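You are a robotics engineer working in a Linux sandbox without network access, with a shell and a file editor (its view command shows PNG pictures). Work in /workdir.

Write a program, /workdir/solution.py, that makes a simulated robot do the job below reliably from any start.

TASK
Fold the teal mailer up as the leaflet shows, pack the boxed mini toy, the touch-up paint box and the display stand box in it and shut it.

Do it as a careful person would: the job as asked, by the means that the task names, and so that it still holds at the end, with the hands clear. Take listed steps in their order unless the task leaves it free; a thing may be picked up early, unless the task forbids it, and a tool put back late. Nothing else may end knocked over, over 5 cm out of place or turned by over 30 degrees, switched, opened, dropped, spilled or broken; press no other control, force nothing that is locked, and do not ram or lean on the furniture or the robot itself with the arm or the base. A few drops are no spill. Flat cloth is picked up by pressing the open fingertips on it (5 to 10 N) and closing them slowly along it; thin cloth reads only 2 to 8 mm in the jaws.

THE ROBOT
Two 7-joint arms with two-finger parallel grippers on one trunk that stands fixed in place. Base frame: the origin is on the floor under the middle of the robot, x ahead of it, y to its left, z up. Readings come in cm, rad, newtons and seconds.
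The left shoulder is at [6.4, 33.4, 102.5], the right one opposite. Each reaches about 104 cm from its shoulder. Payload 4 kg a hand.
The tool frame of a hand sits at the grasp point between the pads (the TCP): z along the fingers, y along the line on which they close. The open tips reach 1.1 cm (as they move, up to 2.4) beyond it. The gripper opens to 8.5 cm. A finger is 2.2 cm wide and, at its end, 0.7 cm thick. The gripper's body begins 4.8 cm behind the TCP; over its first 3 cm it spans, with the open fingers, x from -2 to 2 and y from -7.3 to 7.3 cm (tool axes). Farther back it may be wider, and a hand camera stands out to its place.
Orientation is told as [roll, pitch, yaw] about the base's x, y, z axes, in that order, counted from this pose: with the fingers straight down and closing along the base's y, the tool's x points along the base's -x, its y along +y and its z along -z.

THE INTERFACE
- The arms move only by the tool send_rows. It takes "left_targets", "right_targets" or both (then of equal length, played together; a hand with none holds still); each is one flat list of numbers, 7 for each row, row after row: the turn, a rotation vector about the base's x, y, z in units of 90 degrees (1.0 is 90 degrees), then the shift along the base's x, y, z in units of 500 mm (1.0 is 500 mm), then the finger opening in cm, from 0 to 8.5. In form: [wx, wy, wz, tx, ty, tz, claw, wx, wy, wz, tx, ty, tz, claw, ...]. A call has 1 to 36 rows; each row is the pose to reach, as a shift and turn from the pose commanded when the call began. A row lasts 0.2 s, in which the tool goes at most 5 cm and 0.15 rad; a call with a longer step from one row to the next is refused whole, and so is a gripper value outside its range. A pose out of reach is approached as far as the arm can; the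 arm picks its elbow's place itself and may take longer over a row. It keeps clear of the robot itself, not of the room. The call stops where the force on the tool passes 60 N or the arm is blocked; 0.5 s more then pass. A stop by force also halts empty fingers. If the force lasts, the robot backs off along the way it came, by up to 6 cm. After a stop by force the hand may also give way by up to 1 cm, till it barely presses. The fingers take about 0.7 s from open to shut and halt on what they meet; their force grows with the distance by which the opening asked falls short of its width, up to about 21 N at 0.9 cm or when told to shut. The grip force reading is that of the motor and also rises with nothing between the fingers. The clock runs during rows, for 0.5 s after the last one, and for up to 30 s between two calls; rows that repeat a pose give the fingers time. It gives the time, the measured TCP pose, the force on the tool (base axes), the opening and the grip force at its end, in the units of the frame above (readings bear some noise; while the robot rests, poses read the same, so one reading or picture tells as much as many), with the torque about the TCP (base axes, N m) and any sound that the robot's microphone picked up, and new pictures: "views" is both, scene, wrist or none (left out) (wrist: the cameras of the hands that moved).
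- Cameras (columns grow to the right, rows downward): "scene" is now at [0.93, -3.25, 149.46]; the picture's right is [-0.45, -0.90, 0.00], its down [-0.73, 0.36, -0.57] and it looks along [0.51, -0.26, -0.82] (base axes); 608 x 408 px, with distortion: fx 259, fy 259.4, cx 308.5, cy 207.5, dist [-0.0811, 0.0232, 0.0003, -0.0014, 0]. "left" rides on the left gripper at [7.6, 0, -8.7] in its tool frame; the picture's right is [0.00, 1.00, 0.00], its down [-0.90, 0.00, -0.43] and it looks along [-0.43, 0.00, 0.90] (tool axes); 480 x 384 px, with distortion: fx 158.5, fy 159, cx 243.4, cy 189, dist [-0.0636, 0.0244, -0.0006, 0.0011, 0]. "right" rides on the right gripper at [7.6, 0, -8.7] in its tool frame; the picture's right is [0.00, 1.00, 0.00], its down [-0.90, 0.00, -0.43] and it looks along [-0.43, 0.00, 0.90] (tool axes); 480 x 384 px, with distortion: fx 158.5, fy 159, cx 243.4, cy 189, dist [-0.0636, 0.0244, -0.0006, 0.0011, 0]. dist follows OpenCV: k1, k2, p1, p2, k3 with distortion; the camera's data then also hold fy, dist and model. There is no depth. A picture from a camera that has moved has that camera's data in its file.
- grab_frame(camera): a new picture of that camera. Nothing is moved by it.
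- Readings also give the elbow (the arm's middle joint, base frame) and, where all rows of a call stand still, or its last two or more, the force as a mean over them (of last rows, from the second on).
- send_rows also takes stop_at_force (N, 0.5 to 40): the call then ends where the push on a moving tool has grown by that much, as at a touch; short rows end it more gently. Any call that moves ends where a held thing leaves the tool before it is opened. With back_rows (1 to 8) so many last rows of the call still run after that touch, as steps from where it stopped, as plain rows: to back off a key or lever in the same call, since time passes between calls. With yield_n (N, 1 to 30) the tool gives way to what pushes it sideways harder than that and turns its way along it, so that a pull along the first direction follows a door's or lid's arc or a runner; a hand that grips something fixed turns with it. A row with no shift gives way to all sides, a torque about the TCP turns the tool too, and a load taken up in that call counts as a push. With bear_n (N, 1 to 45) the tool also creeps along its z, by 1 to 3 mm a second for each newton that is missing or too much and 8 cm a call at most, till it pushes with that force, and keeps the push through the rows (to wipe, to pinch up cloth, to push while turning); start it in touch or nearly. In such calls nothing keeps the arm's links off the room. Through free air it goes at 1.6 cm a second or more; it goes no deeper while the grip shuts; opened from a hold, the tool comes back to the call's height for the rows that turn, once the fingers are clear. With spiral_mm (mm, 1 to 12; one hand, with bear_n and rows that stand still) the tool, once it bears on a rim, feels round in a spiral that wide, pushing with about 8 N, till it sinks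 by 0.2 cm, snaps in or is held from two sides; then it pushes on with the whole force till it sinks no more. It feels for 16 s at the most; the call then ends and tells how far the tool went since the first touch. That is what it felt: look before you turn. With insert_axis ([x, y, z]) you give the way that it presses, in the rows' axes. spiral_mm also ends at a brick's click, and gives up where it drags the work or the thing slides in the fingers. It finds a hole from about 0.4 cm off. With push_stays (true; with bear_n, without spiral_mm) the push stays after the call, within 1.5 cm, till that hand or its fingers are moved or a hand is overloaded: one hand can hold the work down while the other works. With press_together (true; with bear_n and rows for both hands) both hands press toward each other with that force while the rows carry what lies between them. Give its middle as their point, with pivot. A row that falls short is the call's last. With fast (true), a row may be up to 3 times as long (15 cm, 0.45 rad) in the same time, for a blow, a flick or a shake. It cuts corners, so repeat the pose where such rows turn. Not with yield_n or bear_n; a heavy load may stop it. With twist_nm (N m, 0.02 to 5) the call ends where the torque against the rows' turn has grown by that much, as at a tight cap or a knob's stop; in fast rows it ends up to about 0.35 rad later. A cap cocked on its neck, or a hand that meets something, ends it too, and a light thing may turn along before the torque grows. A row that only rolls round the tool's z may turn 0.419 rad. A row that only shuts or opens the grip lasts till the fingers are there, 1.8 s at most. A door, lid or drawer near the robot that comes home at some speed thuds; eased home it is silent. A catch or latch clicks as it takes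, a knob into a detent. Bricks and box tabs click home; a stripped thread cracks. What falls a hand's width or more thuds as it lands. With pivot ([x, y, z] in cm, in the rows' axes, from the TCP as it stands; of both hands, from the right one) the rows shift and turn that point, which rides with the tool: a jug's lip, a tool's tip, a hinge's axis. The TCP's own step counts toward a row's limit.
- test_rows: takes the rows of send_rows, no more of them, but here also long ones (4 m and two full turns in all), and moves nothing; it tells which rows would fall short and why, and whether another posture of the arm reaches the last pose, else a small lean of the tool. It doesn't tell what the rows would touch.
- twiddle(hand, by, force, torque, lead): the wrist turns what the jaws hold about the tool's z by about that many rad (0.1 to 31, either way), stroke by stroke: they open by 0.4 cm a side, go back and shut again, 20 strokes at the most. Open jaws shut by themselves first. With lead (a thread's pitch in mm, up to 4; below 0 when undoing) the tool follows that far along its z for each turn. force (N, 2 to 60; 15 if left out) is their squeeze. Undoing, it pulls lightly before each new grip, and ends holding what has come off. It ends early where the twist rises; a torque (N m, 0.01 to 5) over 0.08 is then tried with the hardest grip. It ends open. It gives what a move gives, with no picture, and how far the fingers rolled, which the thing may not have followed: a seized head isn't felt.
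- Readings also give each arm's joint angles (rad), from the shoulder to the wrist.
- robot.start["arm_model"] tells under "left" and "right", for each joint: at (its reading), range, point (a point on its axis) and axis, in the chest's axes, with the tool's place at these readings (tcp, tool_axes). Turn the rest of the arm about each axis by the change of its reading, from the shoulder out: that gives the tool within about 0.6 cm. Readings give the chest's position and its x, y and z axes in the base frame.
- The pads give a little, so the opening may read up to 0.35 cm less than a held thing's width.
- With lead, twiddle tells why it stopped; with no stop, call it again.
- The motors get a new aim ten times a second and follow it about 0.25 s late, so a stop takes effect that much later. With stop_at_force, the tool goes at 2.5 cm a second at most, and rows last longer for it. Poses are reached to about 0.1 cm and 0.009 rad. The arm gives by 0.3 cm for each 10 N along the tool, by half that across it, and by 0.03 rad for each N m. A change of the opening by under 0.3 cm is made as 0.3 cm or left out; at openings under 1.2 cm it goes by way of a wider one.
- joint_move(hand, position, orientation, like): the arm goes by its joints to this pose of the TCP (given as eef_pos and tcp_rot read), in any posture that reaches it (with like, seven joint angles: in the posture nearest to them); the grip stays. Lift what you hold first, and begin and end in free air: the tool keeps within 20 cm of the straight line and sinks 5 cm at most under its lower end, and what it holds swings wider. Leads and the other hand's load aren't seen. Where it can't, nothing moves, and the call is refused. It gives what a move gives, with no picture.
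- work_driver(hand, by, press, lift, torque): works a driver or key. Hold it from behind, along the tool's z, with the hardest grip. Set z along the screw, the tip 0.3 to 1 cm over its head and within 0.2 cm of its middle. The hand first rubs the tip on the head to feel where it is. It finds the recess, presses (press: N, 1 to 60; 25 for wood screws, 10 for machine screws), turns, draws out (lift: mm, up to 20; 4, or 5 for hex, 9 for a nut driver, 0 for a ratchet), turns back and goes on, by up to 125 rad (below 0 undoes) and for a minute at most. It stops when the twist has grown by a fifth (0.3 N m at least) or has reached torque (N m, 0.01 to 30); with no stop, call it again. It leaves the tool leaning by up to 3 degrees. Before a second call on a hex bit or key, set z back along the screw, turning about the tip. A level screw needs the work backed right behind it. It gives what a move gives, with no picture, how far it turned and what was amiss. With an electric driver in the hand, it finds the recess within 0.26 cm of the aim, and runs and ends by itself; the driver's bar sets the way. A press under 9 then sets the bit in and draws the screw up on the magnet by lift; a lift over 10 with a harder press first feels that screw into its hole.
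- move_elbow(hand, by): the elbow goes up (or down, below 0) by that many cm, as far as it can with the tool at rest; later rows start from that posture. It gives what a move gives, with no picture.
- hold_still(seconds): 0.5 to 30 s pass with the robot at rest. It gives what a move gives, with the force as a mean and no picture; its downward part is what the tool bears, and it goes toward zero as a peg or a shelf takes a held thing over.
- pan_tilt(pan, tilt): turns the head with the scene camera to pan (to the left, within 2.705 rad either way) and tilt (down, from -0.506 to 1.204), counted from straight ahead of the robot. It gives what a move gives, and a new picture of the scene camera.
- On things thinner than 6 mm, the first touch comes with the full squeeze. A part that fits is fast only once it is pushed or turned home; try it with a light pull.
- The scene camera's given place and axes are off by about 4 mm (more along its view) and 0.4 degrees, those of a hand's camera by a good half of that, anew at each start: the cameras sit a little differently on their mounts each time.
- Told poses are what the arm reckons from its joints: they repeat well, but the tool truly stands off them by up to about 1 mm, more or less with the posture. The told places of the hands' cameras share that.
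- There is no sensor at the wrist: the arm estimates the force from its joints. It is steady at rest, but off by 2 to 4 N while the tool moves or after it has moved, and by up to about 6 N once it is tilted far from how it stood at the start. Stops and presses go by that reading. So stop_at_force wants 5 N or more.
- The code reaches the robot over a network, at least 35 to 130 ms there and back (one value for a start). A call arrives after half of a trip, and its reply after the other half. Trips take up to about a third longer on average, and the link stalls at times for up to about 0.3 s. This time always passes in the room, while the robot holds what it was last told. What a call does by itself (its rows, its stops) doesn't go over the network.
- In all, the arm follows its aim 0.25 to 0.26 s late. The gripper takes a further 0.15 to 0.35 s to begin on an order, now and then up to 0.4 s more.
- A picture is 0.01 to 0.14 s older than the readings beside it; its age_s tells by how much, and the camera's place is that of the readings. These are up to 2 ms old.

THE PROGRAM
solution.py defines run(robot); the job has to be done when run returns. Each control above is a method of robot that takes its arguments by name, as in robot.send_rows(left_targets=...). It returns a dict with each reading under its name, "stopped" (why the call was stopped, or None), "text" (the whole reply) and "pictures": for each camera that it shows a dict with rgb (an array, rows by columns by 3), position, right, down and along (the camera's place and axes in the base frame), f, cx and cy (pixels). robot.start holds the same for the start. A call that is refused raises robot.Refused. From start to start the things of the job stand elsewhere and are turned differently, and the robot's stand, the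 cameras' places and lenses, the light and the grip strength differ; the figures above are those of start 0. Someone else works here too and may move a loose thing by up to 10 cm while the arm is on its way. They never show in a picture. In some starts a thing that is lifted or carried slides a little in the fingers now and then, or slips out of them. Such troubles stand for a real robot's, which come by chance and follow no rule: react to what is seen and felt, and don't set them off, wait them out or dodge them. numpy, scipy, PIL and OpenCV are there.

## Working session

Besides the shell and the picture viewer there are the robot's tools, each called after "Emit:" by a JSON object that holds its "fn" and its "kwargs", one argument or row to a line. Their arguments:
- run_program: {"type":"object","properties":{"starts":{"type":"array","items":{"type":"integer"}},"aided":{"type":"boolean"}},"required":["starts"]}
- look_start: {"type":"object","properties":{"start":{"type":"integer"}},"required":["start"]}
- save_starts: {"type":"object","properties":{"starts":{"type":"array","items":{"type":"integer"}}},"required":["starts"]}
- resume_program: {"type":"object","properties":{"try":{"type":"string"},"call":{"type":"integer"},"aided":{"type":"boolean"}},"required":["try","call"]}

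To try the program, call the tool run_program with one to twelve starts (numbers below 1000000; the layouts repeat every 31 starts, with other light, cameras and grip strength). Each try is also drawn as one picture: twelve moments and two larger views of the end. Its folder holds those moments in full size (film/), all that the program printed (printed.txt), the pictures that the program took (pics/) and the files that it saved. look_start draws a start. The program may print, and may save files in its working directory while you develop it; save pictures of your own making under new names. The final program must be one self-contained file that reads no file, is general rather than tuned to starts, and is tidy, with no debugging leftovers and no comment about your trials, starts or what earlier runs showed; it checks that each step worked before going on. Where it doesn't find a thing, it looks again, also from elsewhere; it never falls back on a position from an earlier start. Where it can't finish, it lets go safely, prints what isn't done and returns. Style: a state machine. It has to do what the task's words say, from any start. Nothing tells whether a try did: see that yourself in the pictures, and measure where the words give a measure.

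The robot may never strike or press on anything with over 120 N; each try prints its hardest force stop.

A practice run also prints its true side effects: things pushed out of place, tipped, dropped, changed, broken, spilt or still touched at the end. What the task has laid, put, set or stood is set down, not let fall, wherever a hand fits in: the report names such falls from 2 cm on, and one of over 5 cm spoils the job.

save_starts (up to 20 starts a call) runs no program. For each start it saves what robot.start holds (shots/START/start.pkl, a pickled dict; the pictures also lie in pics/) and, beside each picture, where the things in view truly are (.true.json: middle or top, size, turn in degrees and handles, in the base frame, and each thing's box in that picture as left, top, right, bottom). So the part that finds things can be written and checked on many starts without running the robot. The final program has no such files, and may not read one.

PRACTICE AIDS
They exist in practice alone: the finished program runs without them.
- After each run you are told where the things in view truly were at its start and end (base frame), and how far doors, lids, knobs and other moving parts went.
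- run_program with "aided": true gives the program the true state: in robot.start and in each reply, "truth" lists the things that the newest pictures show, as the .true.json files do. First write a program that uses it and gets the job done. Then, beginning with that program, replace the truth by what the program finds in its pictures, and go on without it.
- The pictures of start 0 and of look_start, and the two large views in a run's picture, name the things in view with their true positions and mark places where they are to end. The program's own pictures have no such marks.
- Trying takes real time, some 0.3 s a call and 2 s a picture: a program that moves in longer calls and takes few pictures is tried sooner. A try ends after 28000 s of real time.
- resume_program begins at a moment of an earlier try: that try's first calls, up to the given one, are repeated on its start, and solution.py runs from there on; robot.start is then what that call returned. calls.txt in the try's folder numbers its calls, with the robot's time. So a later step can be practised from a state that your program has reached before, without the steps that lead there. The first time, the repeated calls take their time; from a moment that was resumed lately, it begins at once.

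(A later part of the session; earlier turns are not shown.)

```bash
cd /workdir; python3 -c "
import importlib.metadata as m
print(sorted((d.metadata['Name'],d.version) for d in m.distributions()))
"; python3 -c "
import json
for n in [3,9,13,19]:
  for c in ['scene','left','right']:
    for t in json.load(open(f'shots/{n}/pics/000_{c}.true.json'))['things']:
        if 'leaflet' in t['name']: print(n,c,t)
"
python3 -c "
import json,numpy as np
for n in [3,4,8,10]:
    T={}
    for c in ['scene','left','right']:
        for t in json.load(open(f'shots/{n}/pics/000_{c}.true.json'))['things']: T[t['name']]=t
    m=T['teal mailer'];a=np.radians(m['yaw']);R=np.array([[np.cos(a),np.sin(a),0],[-np.sin(a),np.cos(a),0],[0,0,1]]);c=np.array(m['centre'])
    print(n)
    for k,t in T.items():
        if 'moves' in t: print('  ',k,(R@(t['centre']-c)).round(1),'piv',(R@(t['pivot']-c)).round(1),'ax',(R@t['axis']).round(1),t['now'],t['shut_open'],[(R@(h-c)).round(1) for h in t.get('handles',[])])
"
```

```text
[('PyOpenGL', '3.1.10'), ('absl-py', '2.2.2'), ('etils', '1.12.0'), ('fsspec', '2024.12.0'), ('glfw', '2.10.0'), ('importlib_resources', '6.4.4'), ('mujoco', '3.10.0'), ('numpy', '2.3.5'), ('opencv-python-headless', '4.12.0.88'), ('pillow', '12.3.0'), ('scipy', '1.16.1'), ('typing_extensions', '4.15.0'), ('zipp', '3.21.0')]
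3 scene {'name': 'mailer leaflet', 'centre': [86.0, 21.5, 88.2], 'size': [42.0, 15.5, 28.3], 'yaw': -45.0, 'tilt': 0, 'foot_top_z': [74.0, 102.3], 'box': [219, 73, 342, 196]}
3 left {'name': 'mailer leaflet', 'centre': [86.0, 21.5, 88.2], 'size': [42.0, 15.5, 28.3], 'yaw': -45.0, 'tilt': 0, 'foot_top_z': [74.0, 102.3], 'box': [175, 203, 406, 416]}
3 right {'name': 'mailer leaflet', 'centre': [86.0, 21.5, 88.2], 'size': [42.0, 15.5, 28.3], 'yaw': -45.0, 'tilt': 0, 'foot_top_z': [74.0, 102.3], 'box': [324, 214, 601, 475]}
9 scene {'name': 'mailer leaflet', 'centre': [82.5, 25.1, 88.2], 'size': [42.0, 15.5, 28.3], 'yaw': -45.0, 'tilt': 0, 'foot_top_z': [74.0, 102.3], 'box': [206, 47, 341, 179]}
9 left {'name': 'mailer leaflet', 'centre': [82.5, 25.1, 88.2], 'size': [42.0, 15.5, 28.3], 'yaw': -45.0, 'tilt': 0, 'foot_top_z': [74.0, 102.3], 'box': [207, 190, 406, 360]}
9 right {'name': 'mailer leaflet', 'centre': [82.5, 25.1, 88.2], 'size': [42.0, 15.5, 28.3], 'yaw': -45.0, 'tilt': 0, 'foot_top_z': [74.0, 102.3], 'box': [343, 193, 580, 424]}
13 scene {'name': 'mailer leaflet', 'centre': [80.9, 27.5, 88.2], 'size': [42.0, 15.5, 28.3], 'yaw': -46.0, 'tilt': 0, 'foot_top_z': [74.0, 102.3], 'box': [177, 93, 308, 216]}
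13 left {'name': 'mailer leaflet', 'centre': [80.9, 27.5, 88.2], 'size': [42.0, 15.5, 28.3], 'yaw': -46.0, 'tilt': 0, 'foot_top_z': [74.0, 102.3], 'box': [202, 199, 415, 418]}
13 right {'name': 'mailer leaflet', 'centre': [80.9, 27.5, 88.2], 'size': [42.0, 15.5, 28.3], 'yaw': -46.0, 'tilt': 0, 'foot_top_z': [74.0, 102.3], 'box': [303, 206, 590, 448]}
19 scene {'name': 'mailer leaflet', 'centre': [55.6, 71.6, 88.2], 'size': [42.0, 15.5, 28.3], 'yaw': 1.0, 'tilt': 0, 'foot_top_z': [74.0, 102.3], 'box': [164, 81, 289, 232]}
19 left {'name': 'mailer leaflet', 'centre': [55.6, 71.6, 88.2], 'size': [42.0, 15.5, 28.3], 'yaw': 1.0, 'tilt': 0, 'foot_top_z': [74.0, 102.3], 'box': [267, 76, 586, 440]}
19 right {'name': 'mailer leaflet', 'centre': [55.6, 71.6, 88.2], 'size': [42.0, 15.5, 28.3], 'yaw': 1.0, 'tilt': 0, 'foot_top_z': [74.0, 102.3], 'box': [405, 135, 553, 347]}
3
   teal mailer left lid wing [-10.4  18.7   0. ] piv [-8.  18.3  0. ] ax [0. 1. 0.] 0.0 [90.0, 0.0] [array([-12.6,  19.9,   0. ])]
   teal mailer left back ear [-11.7   9.3   0. ] piv [-8.9  9.4  0. ] ax [0. 1. 0.] 0.0 [90.0, 0.0] [array([-13.9,   8.8,   0. ])]
   teal mailer left inner wall [-19.5   0.1   0. ] piv [-16.3   0.1   0. ] ax [0. 1. 0.] 0.0 [90.0, 0.0] [array([-21.7,   0.1,   0. ])]
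   teal mailer left wall top [-16.    0.1   0. ] piv [-15.6   0.1   0. ] ax [0. 1. 0.] 0.0 [90.0, 0.0] []
   teal mailer right front ear [11.6 -9.3  0. ] piv [ 8.9 -9.5  0. ] ax [-0. -1.  0.] -0.0 [90.0, 0.0] [array([13.8, -8.9,  0. ])]
   teal mailer left outer wall [-12.5   0.1   0. ] piv [-9.3  0.1  0. ] ax [0. 1. 0.] 0.0 [90.0, 0.0] []
   teal mailer front wall [-0.1 -9.3  0. ] piv [-0.1 -6.1  0. ] ax [-1.  0.  0.] 0.0 [90.0, 0.0] []
   teal mailer lid [ 0.2 18.4  0. ] piv [ 0.  12.4  0. ] ax [ 1. -0.  0.] -0.0 [90.0, 0.0] []
   teal mailer back wall [0.1 9.3 0. ] piv [0.  6.1 0. ] ax [ 1. -0.  0.] -0.0 [90.0, 0.0] []
   teal mailer right outer wall [12.5 -0.1  0. ] piv [ 9.3 -0.1  0. ] ax [-0. -1.  0.] 0.0 [90.0, 0.0] []
4
   teal mailer right front ear [11.8 -9.1  0. ] piv [ 9.1 -9.3  0. ] ax [ 0. -1.  0.] -0.0 [90.0, 0.0] [array([14. , -8.7,  0. ])]
   teal mailer front wall [ 0.1 -9.4  0. ] piv [ 0.  -6.2  0. ] ax [-1. -0.  0.] 0.0 [90.0, 0.0] []
   teal mailer left back ear [-11.8   9.    0. ] piv [-9.1  9.3  0. ] ax [-0.  1.  0.] 0.0 [90.0, 0.0] [array([-14. ,   8.7,   0. ])]
   teal mailer left inner wall [-19.4  -0.1   0. ] piv [-16.3  -0.1   0. ] ax [-0.  1.  0.] 0.0 [90.0, 0.0] [array([-21.7,  -0.2,   0. ])]
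   teal mailer left wall top [-16.   -0.2   0. ] piv [-15.6  -0.2   0. ] ax [-0.  1.  0.] 0.0 [90.0, 0.0] []
   teal mailer left outer wall [-12.5  -0.1   0. ] piv [-9.4 -0.1  0. ] ax [-0.  1.  0.] 0.0 [90.0, 0.0] []
   teal mailer left lid wing [-10.6  18.4   0. ] piv [-8.3 18.2  0. ] ax [-0.  1.  0.] 0.0 [90.0, 0.0] [array([-12.9,  19.7,   0. ])]
   teal mailer right outer wall [12.5  0.1  0. ] piv [9.4 0.1 0. ] ax [ 0. -1.  0.] 0.0 [90.0, 0.0] []
   teal mailer right wall top [16.   0.2  0. ] piv [15.7  0.1  0. ] ax [ 0. -1.  0.] 0.0 [90.0, 0.0] []
   teal mailer right inner wall [19.4  0.1  0. ] piv [16.3  0.1  0. ] ax [ 0. -1.  0.] 0.0 [90.0, 0.0] [array([21.7,  0.2,  0. ])]
   teal mailer left front ear [-11.7  -9.3   0. ] piv [-8.9 -9.5  0. ] ax [-0.  1.  0.] -0.0 [90.0, 0.0] [array([-13.9,  -8.9,   0. ])]
8
   teal mailer right front ear [11.8 -9.2  0. ] piv [ 9.1 -9.5  0. ] ax [ 0. -1.  0.] -0.0 [90.0, 0.0] [array([14. , -8.8,  0. ])]
   teal mailer right outer wall [12.5 -0.   0. ] piv [ 9.3 -0.   0. ] ax [ 0. -1.  0.] 0.0 [90.0, 0.0] []
   teal mailer right wall top [16.  -0.1  0. ] piv [15.6 -0.   0. ] ax [ 0. -1.  0.] 0.0 [90.0, 0.0] []
   teal mailer left inner wall [-19.4  -0.1   0. ] piv [-16.3  -0.1   0. ] ax [-0.  1.  0.] 0.0 [90.0, 0.0] [array([-21.8,  -0.1,   0. ])]
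   teal mailer right inner wall [19.5 -0.   0. ] piv [16.3 -0.   0. ] ax [ 0. -1.  0.] 0.0 [90.0, 0.0] [array([21.7, -0. ,  0. ])]
   teal mailer front wall [-0.  -9.3  0. ] piv [-0.  -6.2  0. ] ax [-1. -0.  0.] 0.0 [90.0, 0.0] []
   teal mailer left wall top [-16.   -0.1   0. ] piv [-15.6  -0.1   0. ] ax [-0.  1.  0.] 0.0 [90.0, 0.0] []
   teal mailer left outer wall [-12.4  -0.1   0. ] piv [-9.3 -0.1  0. ] ax [-0.  1.  0.] 0.0 [90.0, 0.0] []
   teal mailer left back ear [-11.7   9.1   0. ] piv [-9.   9.3  0. ] ax [-0.  1.  0.] 0.0 [90.0, 0.0] [array([-13.9,   8.7,   0. ])]
   teal mailer right back ear [11.8  9.2  0. ] piv [9.  9.4 0. ] ax [ 0. -1.  0.] 0.0 [90.0, 0.0] [array([14. ,  8.8,  0. ])]
   teal mailer left front ear [-11.7  -9.2   0. ] piv [-8.9 -9.4  0. ] ax [-0.  1.  0.] -0.0 [90.0, 0.0] [array([-13.9,  -8.8,   0. ])]
10
   teal mailer right inner wall [19.4 -0.1  0. ] piv [16.4  0.   0. ] ax [-0. -1.  0.] 0.0 [90.0, 0.0] [array([21.8, -0.1,  0. ])]
   teal mailer right wall top [16.  -0.1  0. ] piv [15.7 -0.   0. ] ax [-0. -1.  0.] 0.0 [90.0, 0.0] []
   teal mailer left inner wall [-19.4   0.1   0. ] piv [-16.3   0.    0. ] ax [0. 1. 0.] 0.0 [90.0, 0.0] [array([-21.7,   0.1,   0. ])]
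   teal mailer right outer wall [12.5 -0.   0. ] piv [ 9.3 -0.1  0. ] ax [-0. -1.  0.] 0.0 [90.0, 0.0] []
   teal mailer left wall top [-16.    0.1   0. ] piv [-15.7   0.    0. ] ax [0. 1. 0.] 0.0 [90.0, 0.0] []
   teal mailer right back ear [11.8  9.1  0. ] piv [9.  9.4 0. ] ax [-0. -1.  0.] 0.0 [90.0, 0.0] [array([14. ,  8.7,  0. ])]
   teal mailer left front ear [-11.8  -9.1   0. ] piv [-9.  -9.4  0. ] ax [0. 1. 0.] -0.0 [90.0, 0.0] [array([-14. ,  -8.8,   0. ])]
   teal mailer left outer wall [-12.5   0.    0. ] piv [-9.3  0.1  0. ] ax [0. 1. 0.] 0.0 [90.0, 0.0] []
   teal mailer right front ear [11.8 -9.2  0. ] piv [ 9.  -9.4  0. ] ax [-0. -1.  0.] -0.0 [90.0, 0.0] [array([13.9, -8.8,  0. ])]
   teal mailer left back ear [-11.7   9.2   0. ] piv [-8.9  9.3  0. ] ax [0. 1. 0.] 0.0 [90.0, 0.0] [array([-13.9,   8.8,   0. ])]
   teal mailer right lid wing [10.6 18.5  0. ] piv [ 8.3 18.2  0. ] ax [-0. -1.  0.] 0.0 [90.0, 0.0] [array([12.9, 19.8,  0. ])]
```

Emit:
{"fn": "look_start", "kwargs": {
  "start": 3
}}

```text
time_s: 0.0
left_eef_pos: [53.84, 22.47, 98.11]
left_tcp_rot: [0.0, 0.0, 0.0]
left_contact_force: [0.0, 0.0, 0.0]
left_moment: [0.0, 0.0, 0.0]
left_gripper_width: 8.51
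left_gripper_force: 0.2
left_joint angles: [-0.314, 0.66, -0.948, 1.417, 0.538, 1.337, 2.485]
left_elbow: [29.89, 41.59, 136.1]
right_eef_pos: [45.86, -29.3, 104.73]
right_tcp_rot: [0.0, -0.002, -0.004]
right_contact_force: [0.0, 0.0, 0.0]
right_moment: [0.0, 0.0, 0.0]
right_gripper_width: 8.51
right_gripper_force: 0.2
right_joint angles: [-0.764, 0.627, -1.473, 1.566, 0.625, 1.517, 2.414]
right_elbow: [22.71, -50.5, 137.01]
chest position: [-0.01, 0.02, 102.47]
chest axes: [[1.0, 0.0, 0.0], [0.0, 1.0, 0.0], [0.0, 0.0, 1.0]]
head pan, tilt: [0.145, 0.883]
pictures: runs/003_start3/pics/000_scene.png, runs/003_start3/pics/000_right.png, runs/003_start3/pics/000_left.png
```

```bash
cd /workdir; cat > solution.py <<'EOF'
import numpy as np, cv2, pickle
from scipy.spatial.transform import Rotation as Rot
from PIL import Image
R0=np.diag([-1.,1,-1])
def rot(rpy): return Rot.from_euler('xyz',rpy).as_matrix()@R0
def rpy(R): return Rot.from_matrix(R@R0).as_euler('xyz')
def run(robot):
    s=robot.start
    print([m for m in dir(robot) if not m.startswith('_')])
    def go(hand,p,R,claw=8.5):
        nonlocal s
        p0=np.array(s[hand+'_eef_pos']);Ra=rot(s[hand+'_tcp_rot'])
        w=Rot.from_matrix(R@Ra.T).as_rotvec();d=np.array(p)-p0
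        n=int(max(np.linalg.norm(d)/4.5,np.linalg.norm(w)/0.14))+1
        rows=[]
        for i in range(1,n+1): rows+=list(w*i/n/(np.pi/2))+list(d*i/n/50)+[claw]
        s=robot.send_rows(**{hand+'_targets':[float(x) for x in rows]},views='wrist')
        print(s['text'])
    def cam(hand,c,look,up):
        a=np.array(look,float)-c;a/=np.linalg.norm(a)
        r=np.cross(a,up);r/=np.linalg.norm(r);d=np.cross(a,r)
        C=np.array([[0,1,0],[-0.9025,0,-0.4306],[-0.4306,0,0.9025]]).T
        R=np.array([r,d,a]).T@C.T
        go(hand,np.array(c)-R@[7.6,0,-8.7],R)
    L=np.array([86,21.5,88.2]);n=np.array([-.707,-.707,0]);u=np.array([.707,-.707,0]);z=np.array([0,0,1.])
    nn=n*np.cos(.5)+z*np.sin(.5); v=-n*np.sin(.5)+z*np.cos(.5)
    for du,dv,D in [(0,4,24),(-11,10,16),(0,10,16),(11,10,16),(11,3,16),(0,3,16),(-11,3,16)]:
        t=L+du*u+dv*v
        cam('left',t+nn*D,t,-v)
    go('left',[55,25,105],rot([0,0,0]))
    a=np.radians(-52);X=np.array([np.cos(a),np.sin(a),0]);Y=np.array([-np.sin(a),np.cos(a),0]);c=np.array([55.7,-9.2,74])
    for dx,dy,h in [(0,15,32),(12,2,17),(12,14,17),(8,30,17),(0,-2,17)]:
        t=c+dx*X+dy*Y
        cam('right',t+z*h,t,-Y)
    r=robot.pan_tilt(pan=0,tilt=.9)
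EOF
```

```text
(no output)
```

Emit:
{"fn": "run_program", "kwargs": {
  "starts": [3],
  "aided": true
}}

```text
start 3: the program ran to its end; ended at 24 s after 14 calls; force stops 0; side effects: none; picture: runs/004_start3/film.png
truly, at the start (base frame, cm): teal mailer middle [55.7, -9.2, 74.1], turned -52.0 degrees; boxed mini toy middle [49.4, 18.5, 75.3], turned 152.0 degrees; teal mailer inside top [56.0, -9.0, 74.3], turned -52.0 degrees; touch-up paint box middle [89.2, -6.7, 74.9], turned -165.0 degrees; display stand box middle [80.3, -19.5, 74.8], turned 36.0 degrees; teal mailer left lid wing middle [64.0, 10.5, 74.1], turned to 0.0 degrees (shut 90.0, open 0.0); teal mailer left back ear middle [55.8, 5.7, 74.1], turned to 0.0 degrees (shut 90.0, open 0.0); teal mailer left inner wall middle [43.8, 6.2, 74.1], turned to 0.0 degrees (shut 90.0, open 0.0); teal mailer left wall top middle [45.9, 3.5, 74.1], turned to 0.0 degrees (shut 90.0, open 0.0); teal mailer right front ear middle [55.5, -24.1, 74.1], turned to -0.0 degrees (shut 90.0, open 0.0); teal mailer left outer wall middle [48.1, 0.7, 74.1], turned to 0.0 degrees (shut 90.0, open 0.0); teal mailer front wall middle [48.3, -14.8, 74.1], turned to 0.0 degrees (shut 90.0, open 0.0); mailer leaflet middle [86.0, 21.5, 88.2], turned -45.0 degrees; teal mailer lid middle [70.3, 2.0, 74.1], turned to -0.0 degrees (shut 90.0, open 0.0); teal mailer back wall middle [63.1, -3.5, 74.1], turned to -0.0 degrees (shut 90.0, open 0.0); teal mailer right outer wall middle [63.3, -19.1, 74.1], turned to 0.0 degrees (shut 90.0, open 0.0)
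truly, at the end (base frame, cm): teal mailer middle [55.7, -9.2, 74.1], turned -52.0 degrees; boxed mini toy middle [49.4, 18.5, 75.3], turned 152.0 degrees; teal mailer inside top [56.0, -9.0, 74.3], turned -52.0 degrees; display stand box middle [80.3, -19.5, 74.8], turned 36.0 degrees; teal mailer back wall middle [63.1, -3.5, 74.1], turned to -0.0 degrees (shut 90.0, open 0.0); teal mailer front wall middle [48.3, -14.8, 74.1], turned to 0.0 degrees (shut 90.0, open 0.0); teal mailer left outer wall middle [48.1, 0.7, 74.1], turned to 0.0 degrees (shut 90.0, open 0.0); teal mailer right outer wall middle [63.3, -19.1, 74.1], turned to 0.0 degrees (shut 90.0, open 0.0); teal mailer left back ear middle [55.8, 5.7, 74.1], turned to 0.0 degrees (shut 90.0, open 0.0); teal mailer right back ear middle [70.1, -12.9, 74.1], turned to 0.0 degrees (shut 90.0, open 0.0); teal mailer left front ear middle [41.2, -5.5, 74.1], turned to -0.0 degrees (shut 90.0, open 0.0); teal mailer right front ear middle [55.5, -24.1, 74.1], turned to -0.0 degrees (shut 90.0, open 0.0); teal mailer left wall top middle [45.9, 3.5, 74.1], turned to 0.0 degrees (shut 90.0, open 0.0); teal mailer right wall top middle [65.4, -21.9, 74.1], turned to 0.0 degrees (shut 90.0, open 0.0); teal mailer lid middle [70.3, 2.0, 74.1], turned to -0.0 degrees (shut 90.0, open 0.0); teal mailer left inner wall middle [43.8, 6.2, 74.1], turned to 0.0 degrees (shut 90.0, open 0.0)
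truly, parts that move: teal mailer left lid wing turns from 90 (shut) to 0 (open) degrees: 0 at the start, 0 to 0 on the way, 0 at the end; teal mailer left back ear turns from 90 (shut) to 0 (open) degrees: 0 at the start, 0 to 0 on the way, 0 at the end; teal mailer left inner wall turns from 90 (shut) to 0 (open) degrees: 0 at the start, 0 to 0 on the way, 0 at the end; teal mailer left wall top turns from 90 (shut) to 0 (open) degrees: 0 at the start, 0 to 0 on the way, 0 at the end; teal mailer right front ear turns from 90 (shut) to 0 (open) degrees: -0 at the start, -0 to -0 on the way, -0 at the end; teal mailer left outer wall turns from 90 (shut) to 0 (open) degrees: 0 at the start, 0 to 0 on the way, 0 at the end; teal mailer front wall turns from 90 (shut) to 0 (open) degrees: 0 at the start, 0 to 0 on the way, 0 at the end; teal mailer lid turns from 90 (shut) to 0 (open) degrees: -0 at the start, -0 to -0 on the way, -0 at the end
0.253, 0.562, -0.757, 1.232, 0.379, 1.487, 2.69]
left_elbow: [27.19, 39.21, 138.31]
right_eef_pos: [62.08, -10.96, 94.41]
right_tcp_rot: [-0.035, 0.302, 0.454]
right_contact_force: [-0.1, 0.4, 2.3]
right_moment: [0.07, 0.04, -0.02]
right_gripper_width: 8.51
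right_gripper_force: 0.0
right_joint angles: [0.3, 1.203, -0.901, 0.3, 0.846, 2.047, 3.067]
right_elbow: [43.6, -22.2, 118.09]
right hand out of reach, approached as far as the arm can: row 1 (row 1: joint 6, 7 at its end (1 is at the shoulder); short by 3.9 cm and 0.052 rad)
right joints allow a turn about the tool's z of: [6.109, 0.0]
chest position: [-0.01, 0.02, 102.47]
chest axes: [[1.0, 0.0, 0.0], [0.0, 1.0, 0.0], [0.0, 0.0, 1.0]]
head pan, tilt: [0.145, 0.883]
time_s: 21.4
left_eef_pos: [55.07, 24.96, 104.94]
left_tcp_rot: [0.002, 0.0, -0.002]
left_contact_force: [-1.5, 0.2, 1.6]
left_moment: [0.04, -0.07, 0.06]
left_gripper_width: 8.51
left_gripper_force: 0.0
left_joint angles: [-0.253, 0.562, -0.757, 1.232, 0.379, 1.487, 2.69]
left_elbow: [27.19, 39.21, 138.31]
right_eef_pos: [62.23, -10.81, 94.14]
right_tcp_rot: [-0.035, 0.302, 0.454]
right_contact_force: [1.5, 0.3, 0.2]
right_moment: [-0.01, 0.3, -0.01]
right_gripper_width: 8.51
right_gripper_force: 0.0
right_joint angles: [0.305, 1.223, -0.977, 0.274, 0.927, 2.061, 3.068]
right_elbow: [43.8, -21.92, 117.29]
right hand out of reach, approached as far as the arm can: row 1 (row 1: joint 6, 7 at its end (1 is at the shoulder); short by 3.8 cm and 0.035 rad)
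right joints allow a turn about the tool's z of: [6.109, 0.0]
chest position: [-0.01, 0.02, 102.47]
chest axes: [[1.0, 0.0, 0.0], [0.0, 1.0, 0.0], [0.0, 0.0, 1.0]]
head pan, tilt: [0.145, 0.883]
time_s: 22.8
left_eef_pos: [55.07, 24.96, 104.93]
left_tcp_rot: [0.002, 0.0, -0.002]
left_contact_force: [-1.8, 0.1, 1.7]
left_moment: [-0.01, -0.18, -0.01]
left_gripper_width: 8.51
left_gripper_force: 0.0
left_joint angles: [-0.253, 0.562, -0.757, 1.232, 0.379, 1.487, 2.69]
left_elbow: [27.19, 39.21, 138.31]
right_eef_pos: [56.61, -8.55, 79.96]
right_tcp_rot: [-0.002, 0.441, 0.663]
right_contact_force: [1.6, -0.4, 1.4]
right_moment: [-0.08, 0.06, -0.16]
right_gripper_width: 8.51
right_gripper_force: 0.7
right_joint angles: [0.269, 1.342, -0.962, 0.658, 0.885, 1.847, 3.002]
right_elbow: [45.59, -23.0, 112.5]
right joints allow a turn about the tool's z of: [6.283, 0.0]
chest position: [-0.01, 0.02, 102.47]
chest axes: [[1.0, 0.0, 0.0], [0.0, 1.0, 0.0], [0.0, 0.0, 1.0]]
head pan, tilt: [0.145, 0.883]
```

```bash
cd /workdir; ls runs/004_start3 runs/004_start3/*/; head -c 1500 runs/004_start3/printed.txt; cat runs/004_start3/calls.txt | cut -c1-200; python3 -c "
from PIL import Image
import glob
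fs=sorted(glob.glob('runs/004_start3/pics/*left.png'))[1:8];print(fs)
W=Image.new('RGB',(480*3,384*3))
for i,f in enumerate(fs): W.paste(Image.open(f),(480*(i%3),384*(i//3)))
W.save('tmp/a.png')
"
```

```text
runs/004_start3:
calls.txt
film
film.png
pics
printed.txt
solution.py

runs/004_start3/film/:
00_0s.png
01_0s.png
02_7s.png
03_7s.png
04_15s.png
05_15s.png
06_20s.png
07_20s.png
08_24s.png
09_24s.png
10_24s.png
11_24s.png

runs/004_start3/pics/:
000_left.json
000_left.png
000_right.json
000_right.png
000_scene.json
000_scene.png
001_left.json
001_left.png
002_left.json
002_left.png
003_left.json
003_left.png
005_left.json
005_left.png
006_left.json
006_left.png
007_left.json
007_left.png
008_left.json
008_left.png
009_left.json
009_left.png
011_right.json
011_right.png
012_right.json
012_right.png
014_right.json
014_right.png
015_right.json
015_right.png
016_right.json
016_right.png
017_scene.json
017_scene.png
['Refused', 'start']
time_s: 2.5
left_eef_pos: [80.41, 15.87, 100.61]
left_tcp_rot: [0.0, -0.63, 0.789]
left_contact_force: [1.0, 0.9, 2.4]
left_moment: [-0.25, 0.34, 0.06]
left_gripper_width: 8.51
left_gripper_force: 0.1
left_joint angles: [0.393, 1.114, -0.398, 0.351, 0.965, 1.531, 1.854]
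left_elbow: [40.99, 19.1, 121.3]
right_eef_pos: [45.87, -29.3, 104.73]
right_tcp_rot: [0.0, -0.002, -0.004]
right_contact_force: [0.1, 0.4, -0.2]
right_moment: [-0.07, 0.08, 0.01]
right_gripper_width: 8.51
right_gripper_force: 0.0
right_joint angles: [-0.764, 0.627, -1.473, 1.566, 0.625, 1.517, 2.414]
right_elbow: [22.71, -50.5, 137.01]
left joints allow a turn about the tool's z of: [1.222, -4.887]
chest position: [-0.01, 0.02, 102.47]
chest axes: [[1.0, -0.0001, 0.0], [0.0001, 1.0, 0.0], [0.0, 0.0, 1.0]]
head pan, tilt: [0.145, 0.883]
time_s: 4.7
left_eef_pos: [79.66, 30.65, 102.02]
left_tcp_rot: [0.0, -0.623, 0.784]
left_contact_force: [-0.2, -1.1, 1.7]
left_moment: [0.0, 0.07, 0.13]
left_gripper_width: 8.51
left_gripper_force: 0.1
left_joint angles: [0.079, 0.887, -0.466, 0.819, 0.956, 1.293, 1.836]
left_elbow: [38.39, 31.09, 129.3]
right_eef_pos: [45.86, -29.3, 104.73]
right_tcp_rot: [0.0, -0.002, -0.004]
right_contact_force: [1.3, 0.3, -0.4]
right_moment: [-0.02, 0.27, 0.04]
right_gripper_width: 8.51
right_gripper_force: 0.0
right_joint angles: [-0.764, 0.627, -1.473, 1.566, 0.625, 1.517, 2.414]
right_elbow: [22.6, -50.49, 137.01]
left joints allow a turn about the tool's z of: [1.221 2.5 s send_rows
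2 4.7 s send_rows
3 7.2 s send_rows
4 8.1 s send_rows
5 9.1 s send_rows
6 10.2 s send_rows
7 11.8 s send_rows
8 14.8 s send_rows
9 18.6 s send_rows
10 19.8 s send_rows
11 20.6 s send_rows
12 21.4 s send_rows
13 22.8 s send_rows
14 23.9 s pan_tilt
['runs/004_start3/pics/001_left.png', 'runs/004_start3/pics/002_left.png', 'runs/004_start3/pics/003_left.png', 'runs/004_start3/pics/005_left.png', 'runs/004_start3/pics/006_left.png', 'runs/004_start3/pics/007_left.png', 'runs/004_start3/pics/008_left.png']
```

View /workdir/tmp/a.png

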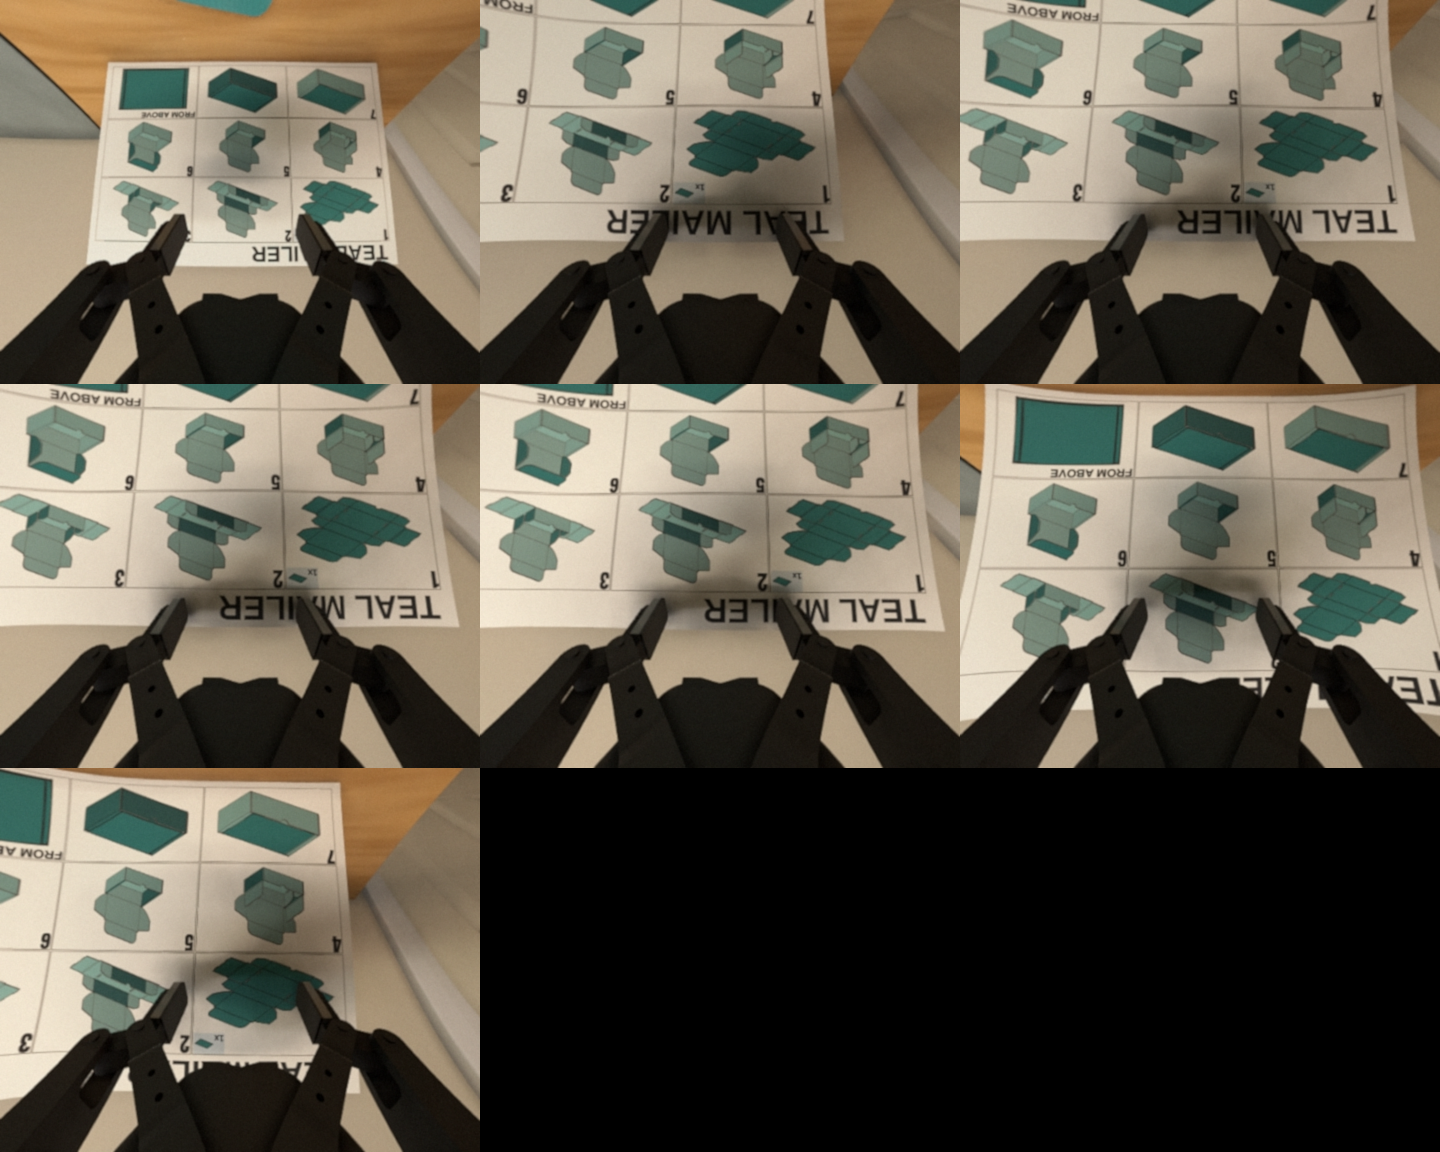

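```bash
cd /workdir; python3 -c "
from PIL import Image
a=Image.open('runs/004_start3/pics/003_left.png').rotate(180).crop((20,150,480,384)).resize((1840,936),Image.LANCZOS)
b=Image.open('runs/004_start3/pics/007_left.png').rotate(180).crop((20,190,480,384)).resize((1840,776),Image.LANCZOS)
W=Image.new('RGB',(1840,1712));W.paste(a,(0,0));W.paste(b,(0,936));W.save('tmp/a.png')
import glob
fs=sorted(glob.glob('runs/004_start3/pics/*right.png'))[1:]
W=Image.new('RGB',(1920,1536))
for i,f in enumerate([fs[0],fs[1],fs[3],fs[4]]): W.paste(Image.open(f).resize((960,768),Image.LANCZOS),(960*(i%2),768*(i//2)))
W.save('tmp/b.png')
"
```

```text
(no output)
```

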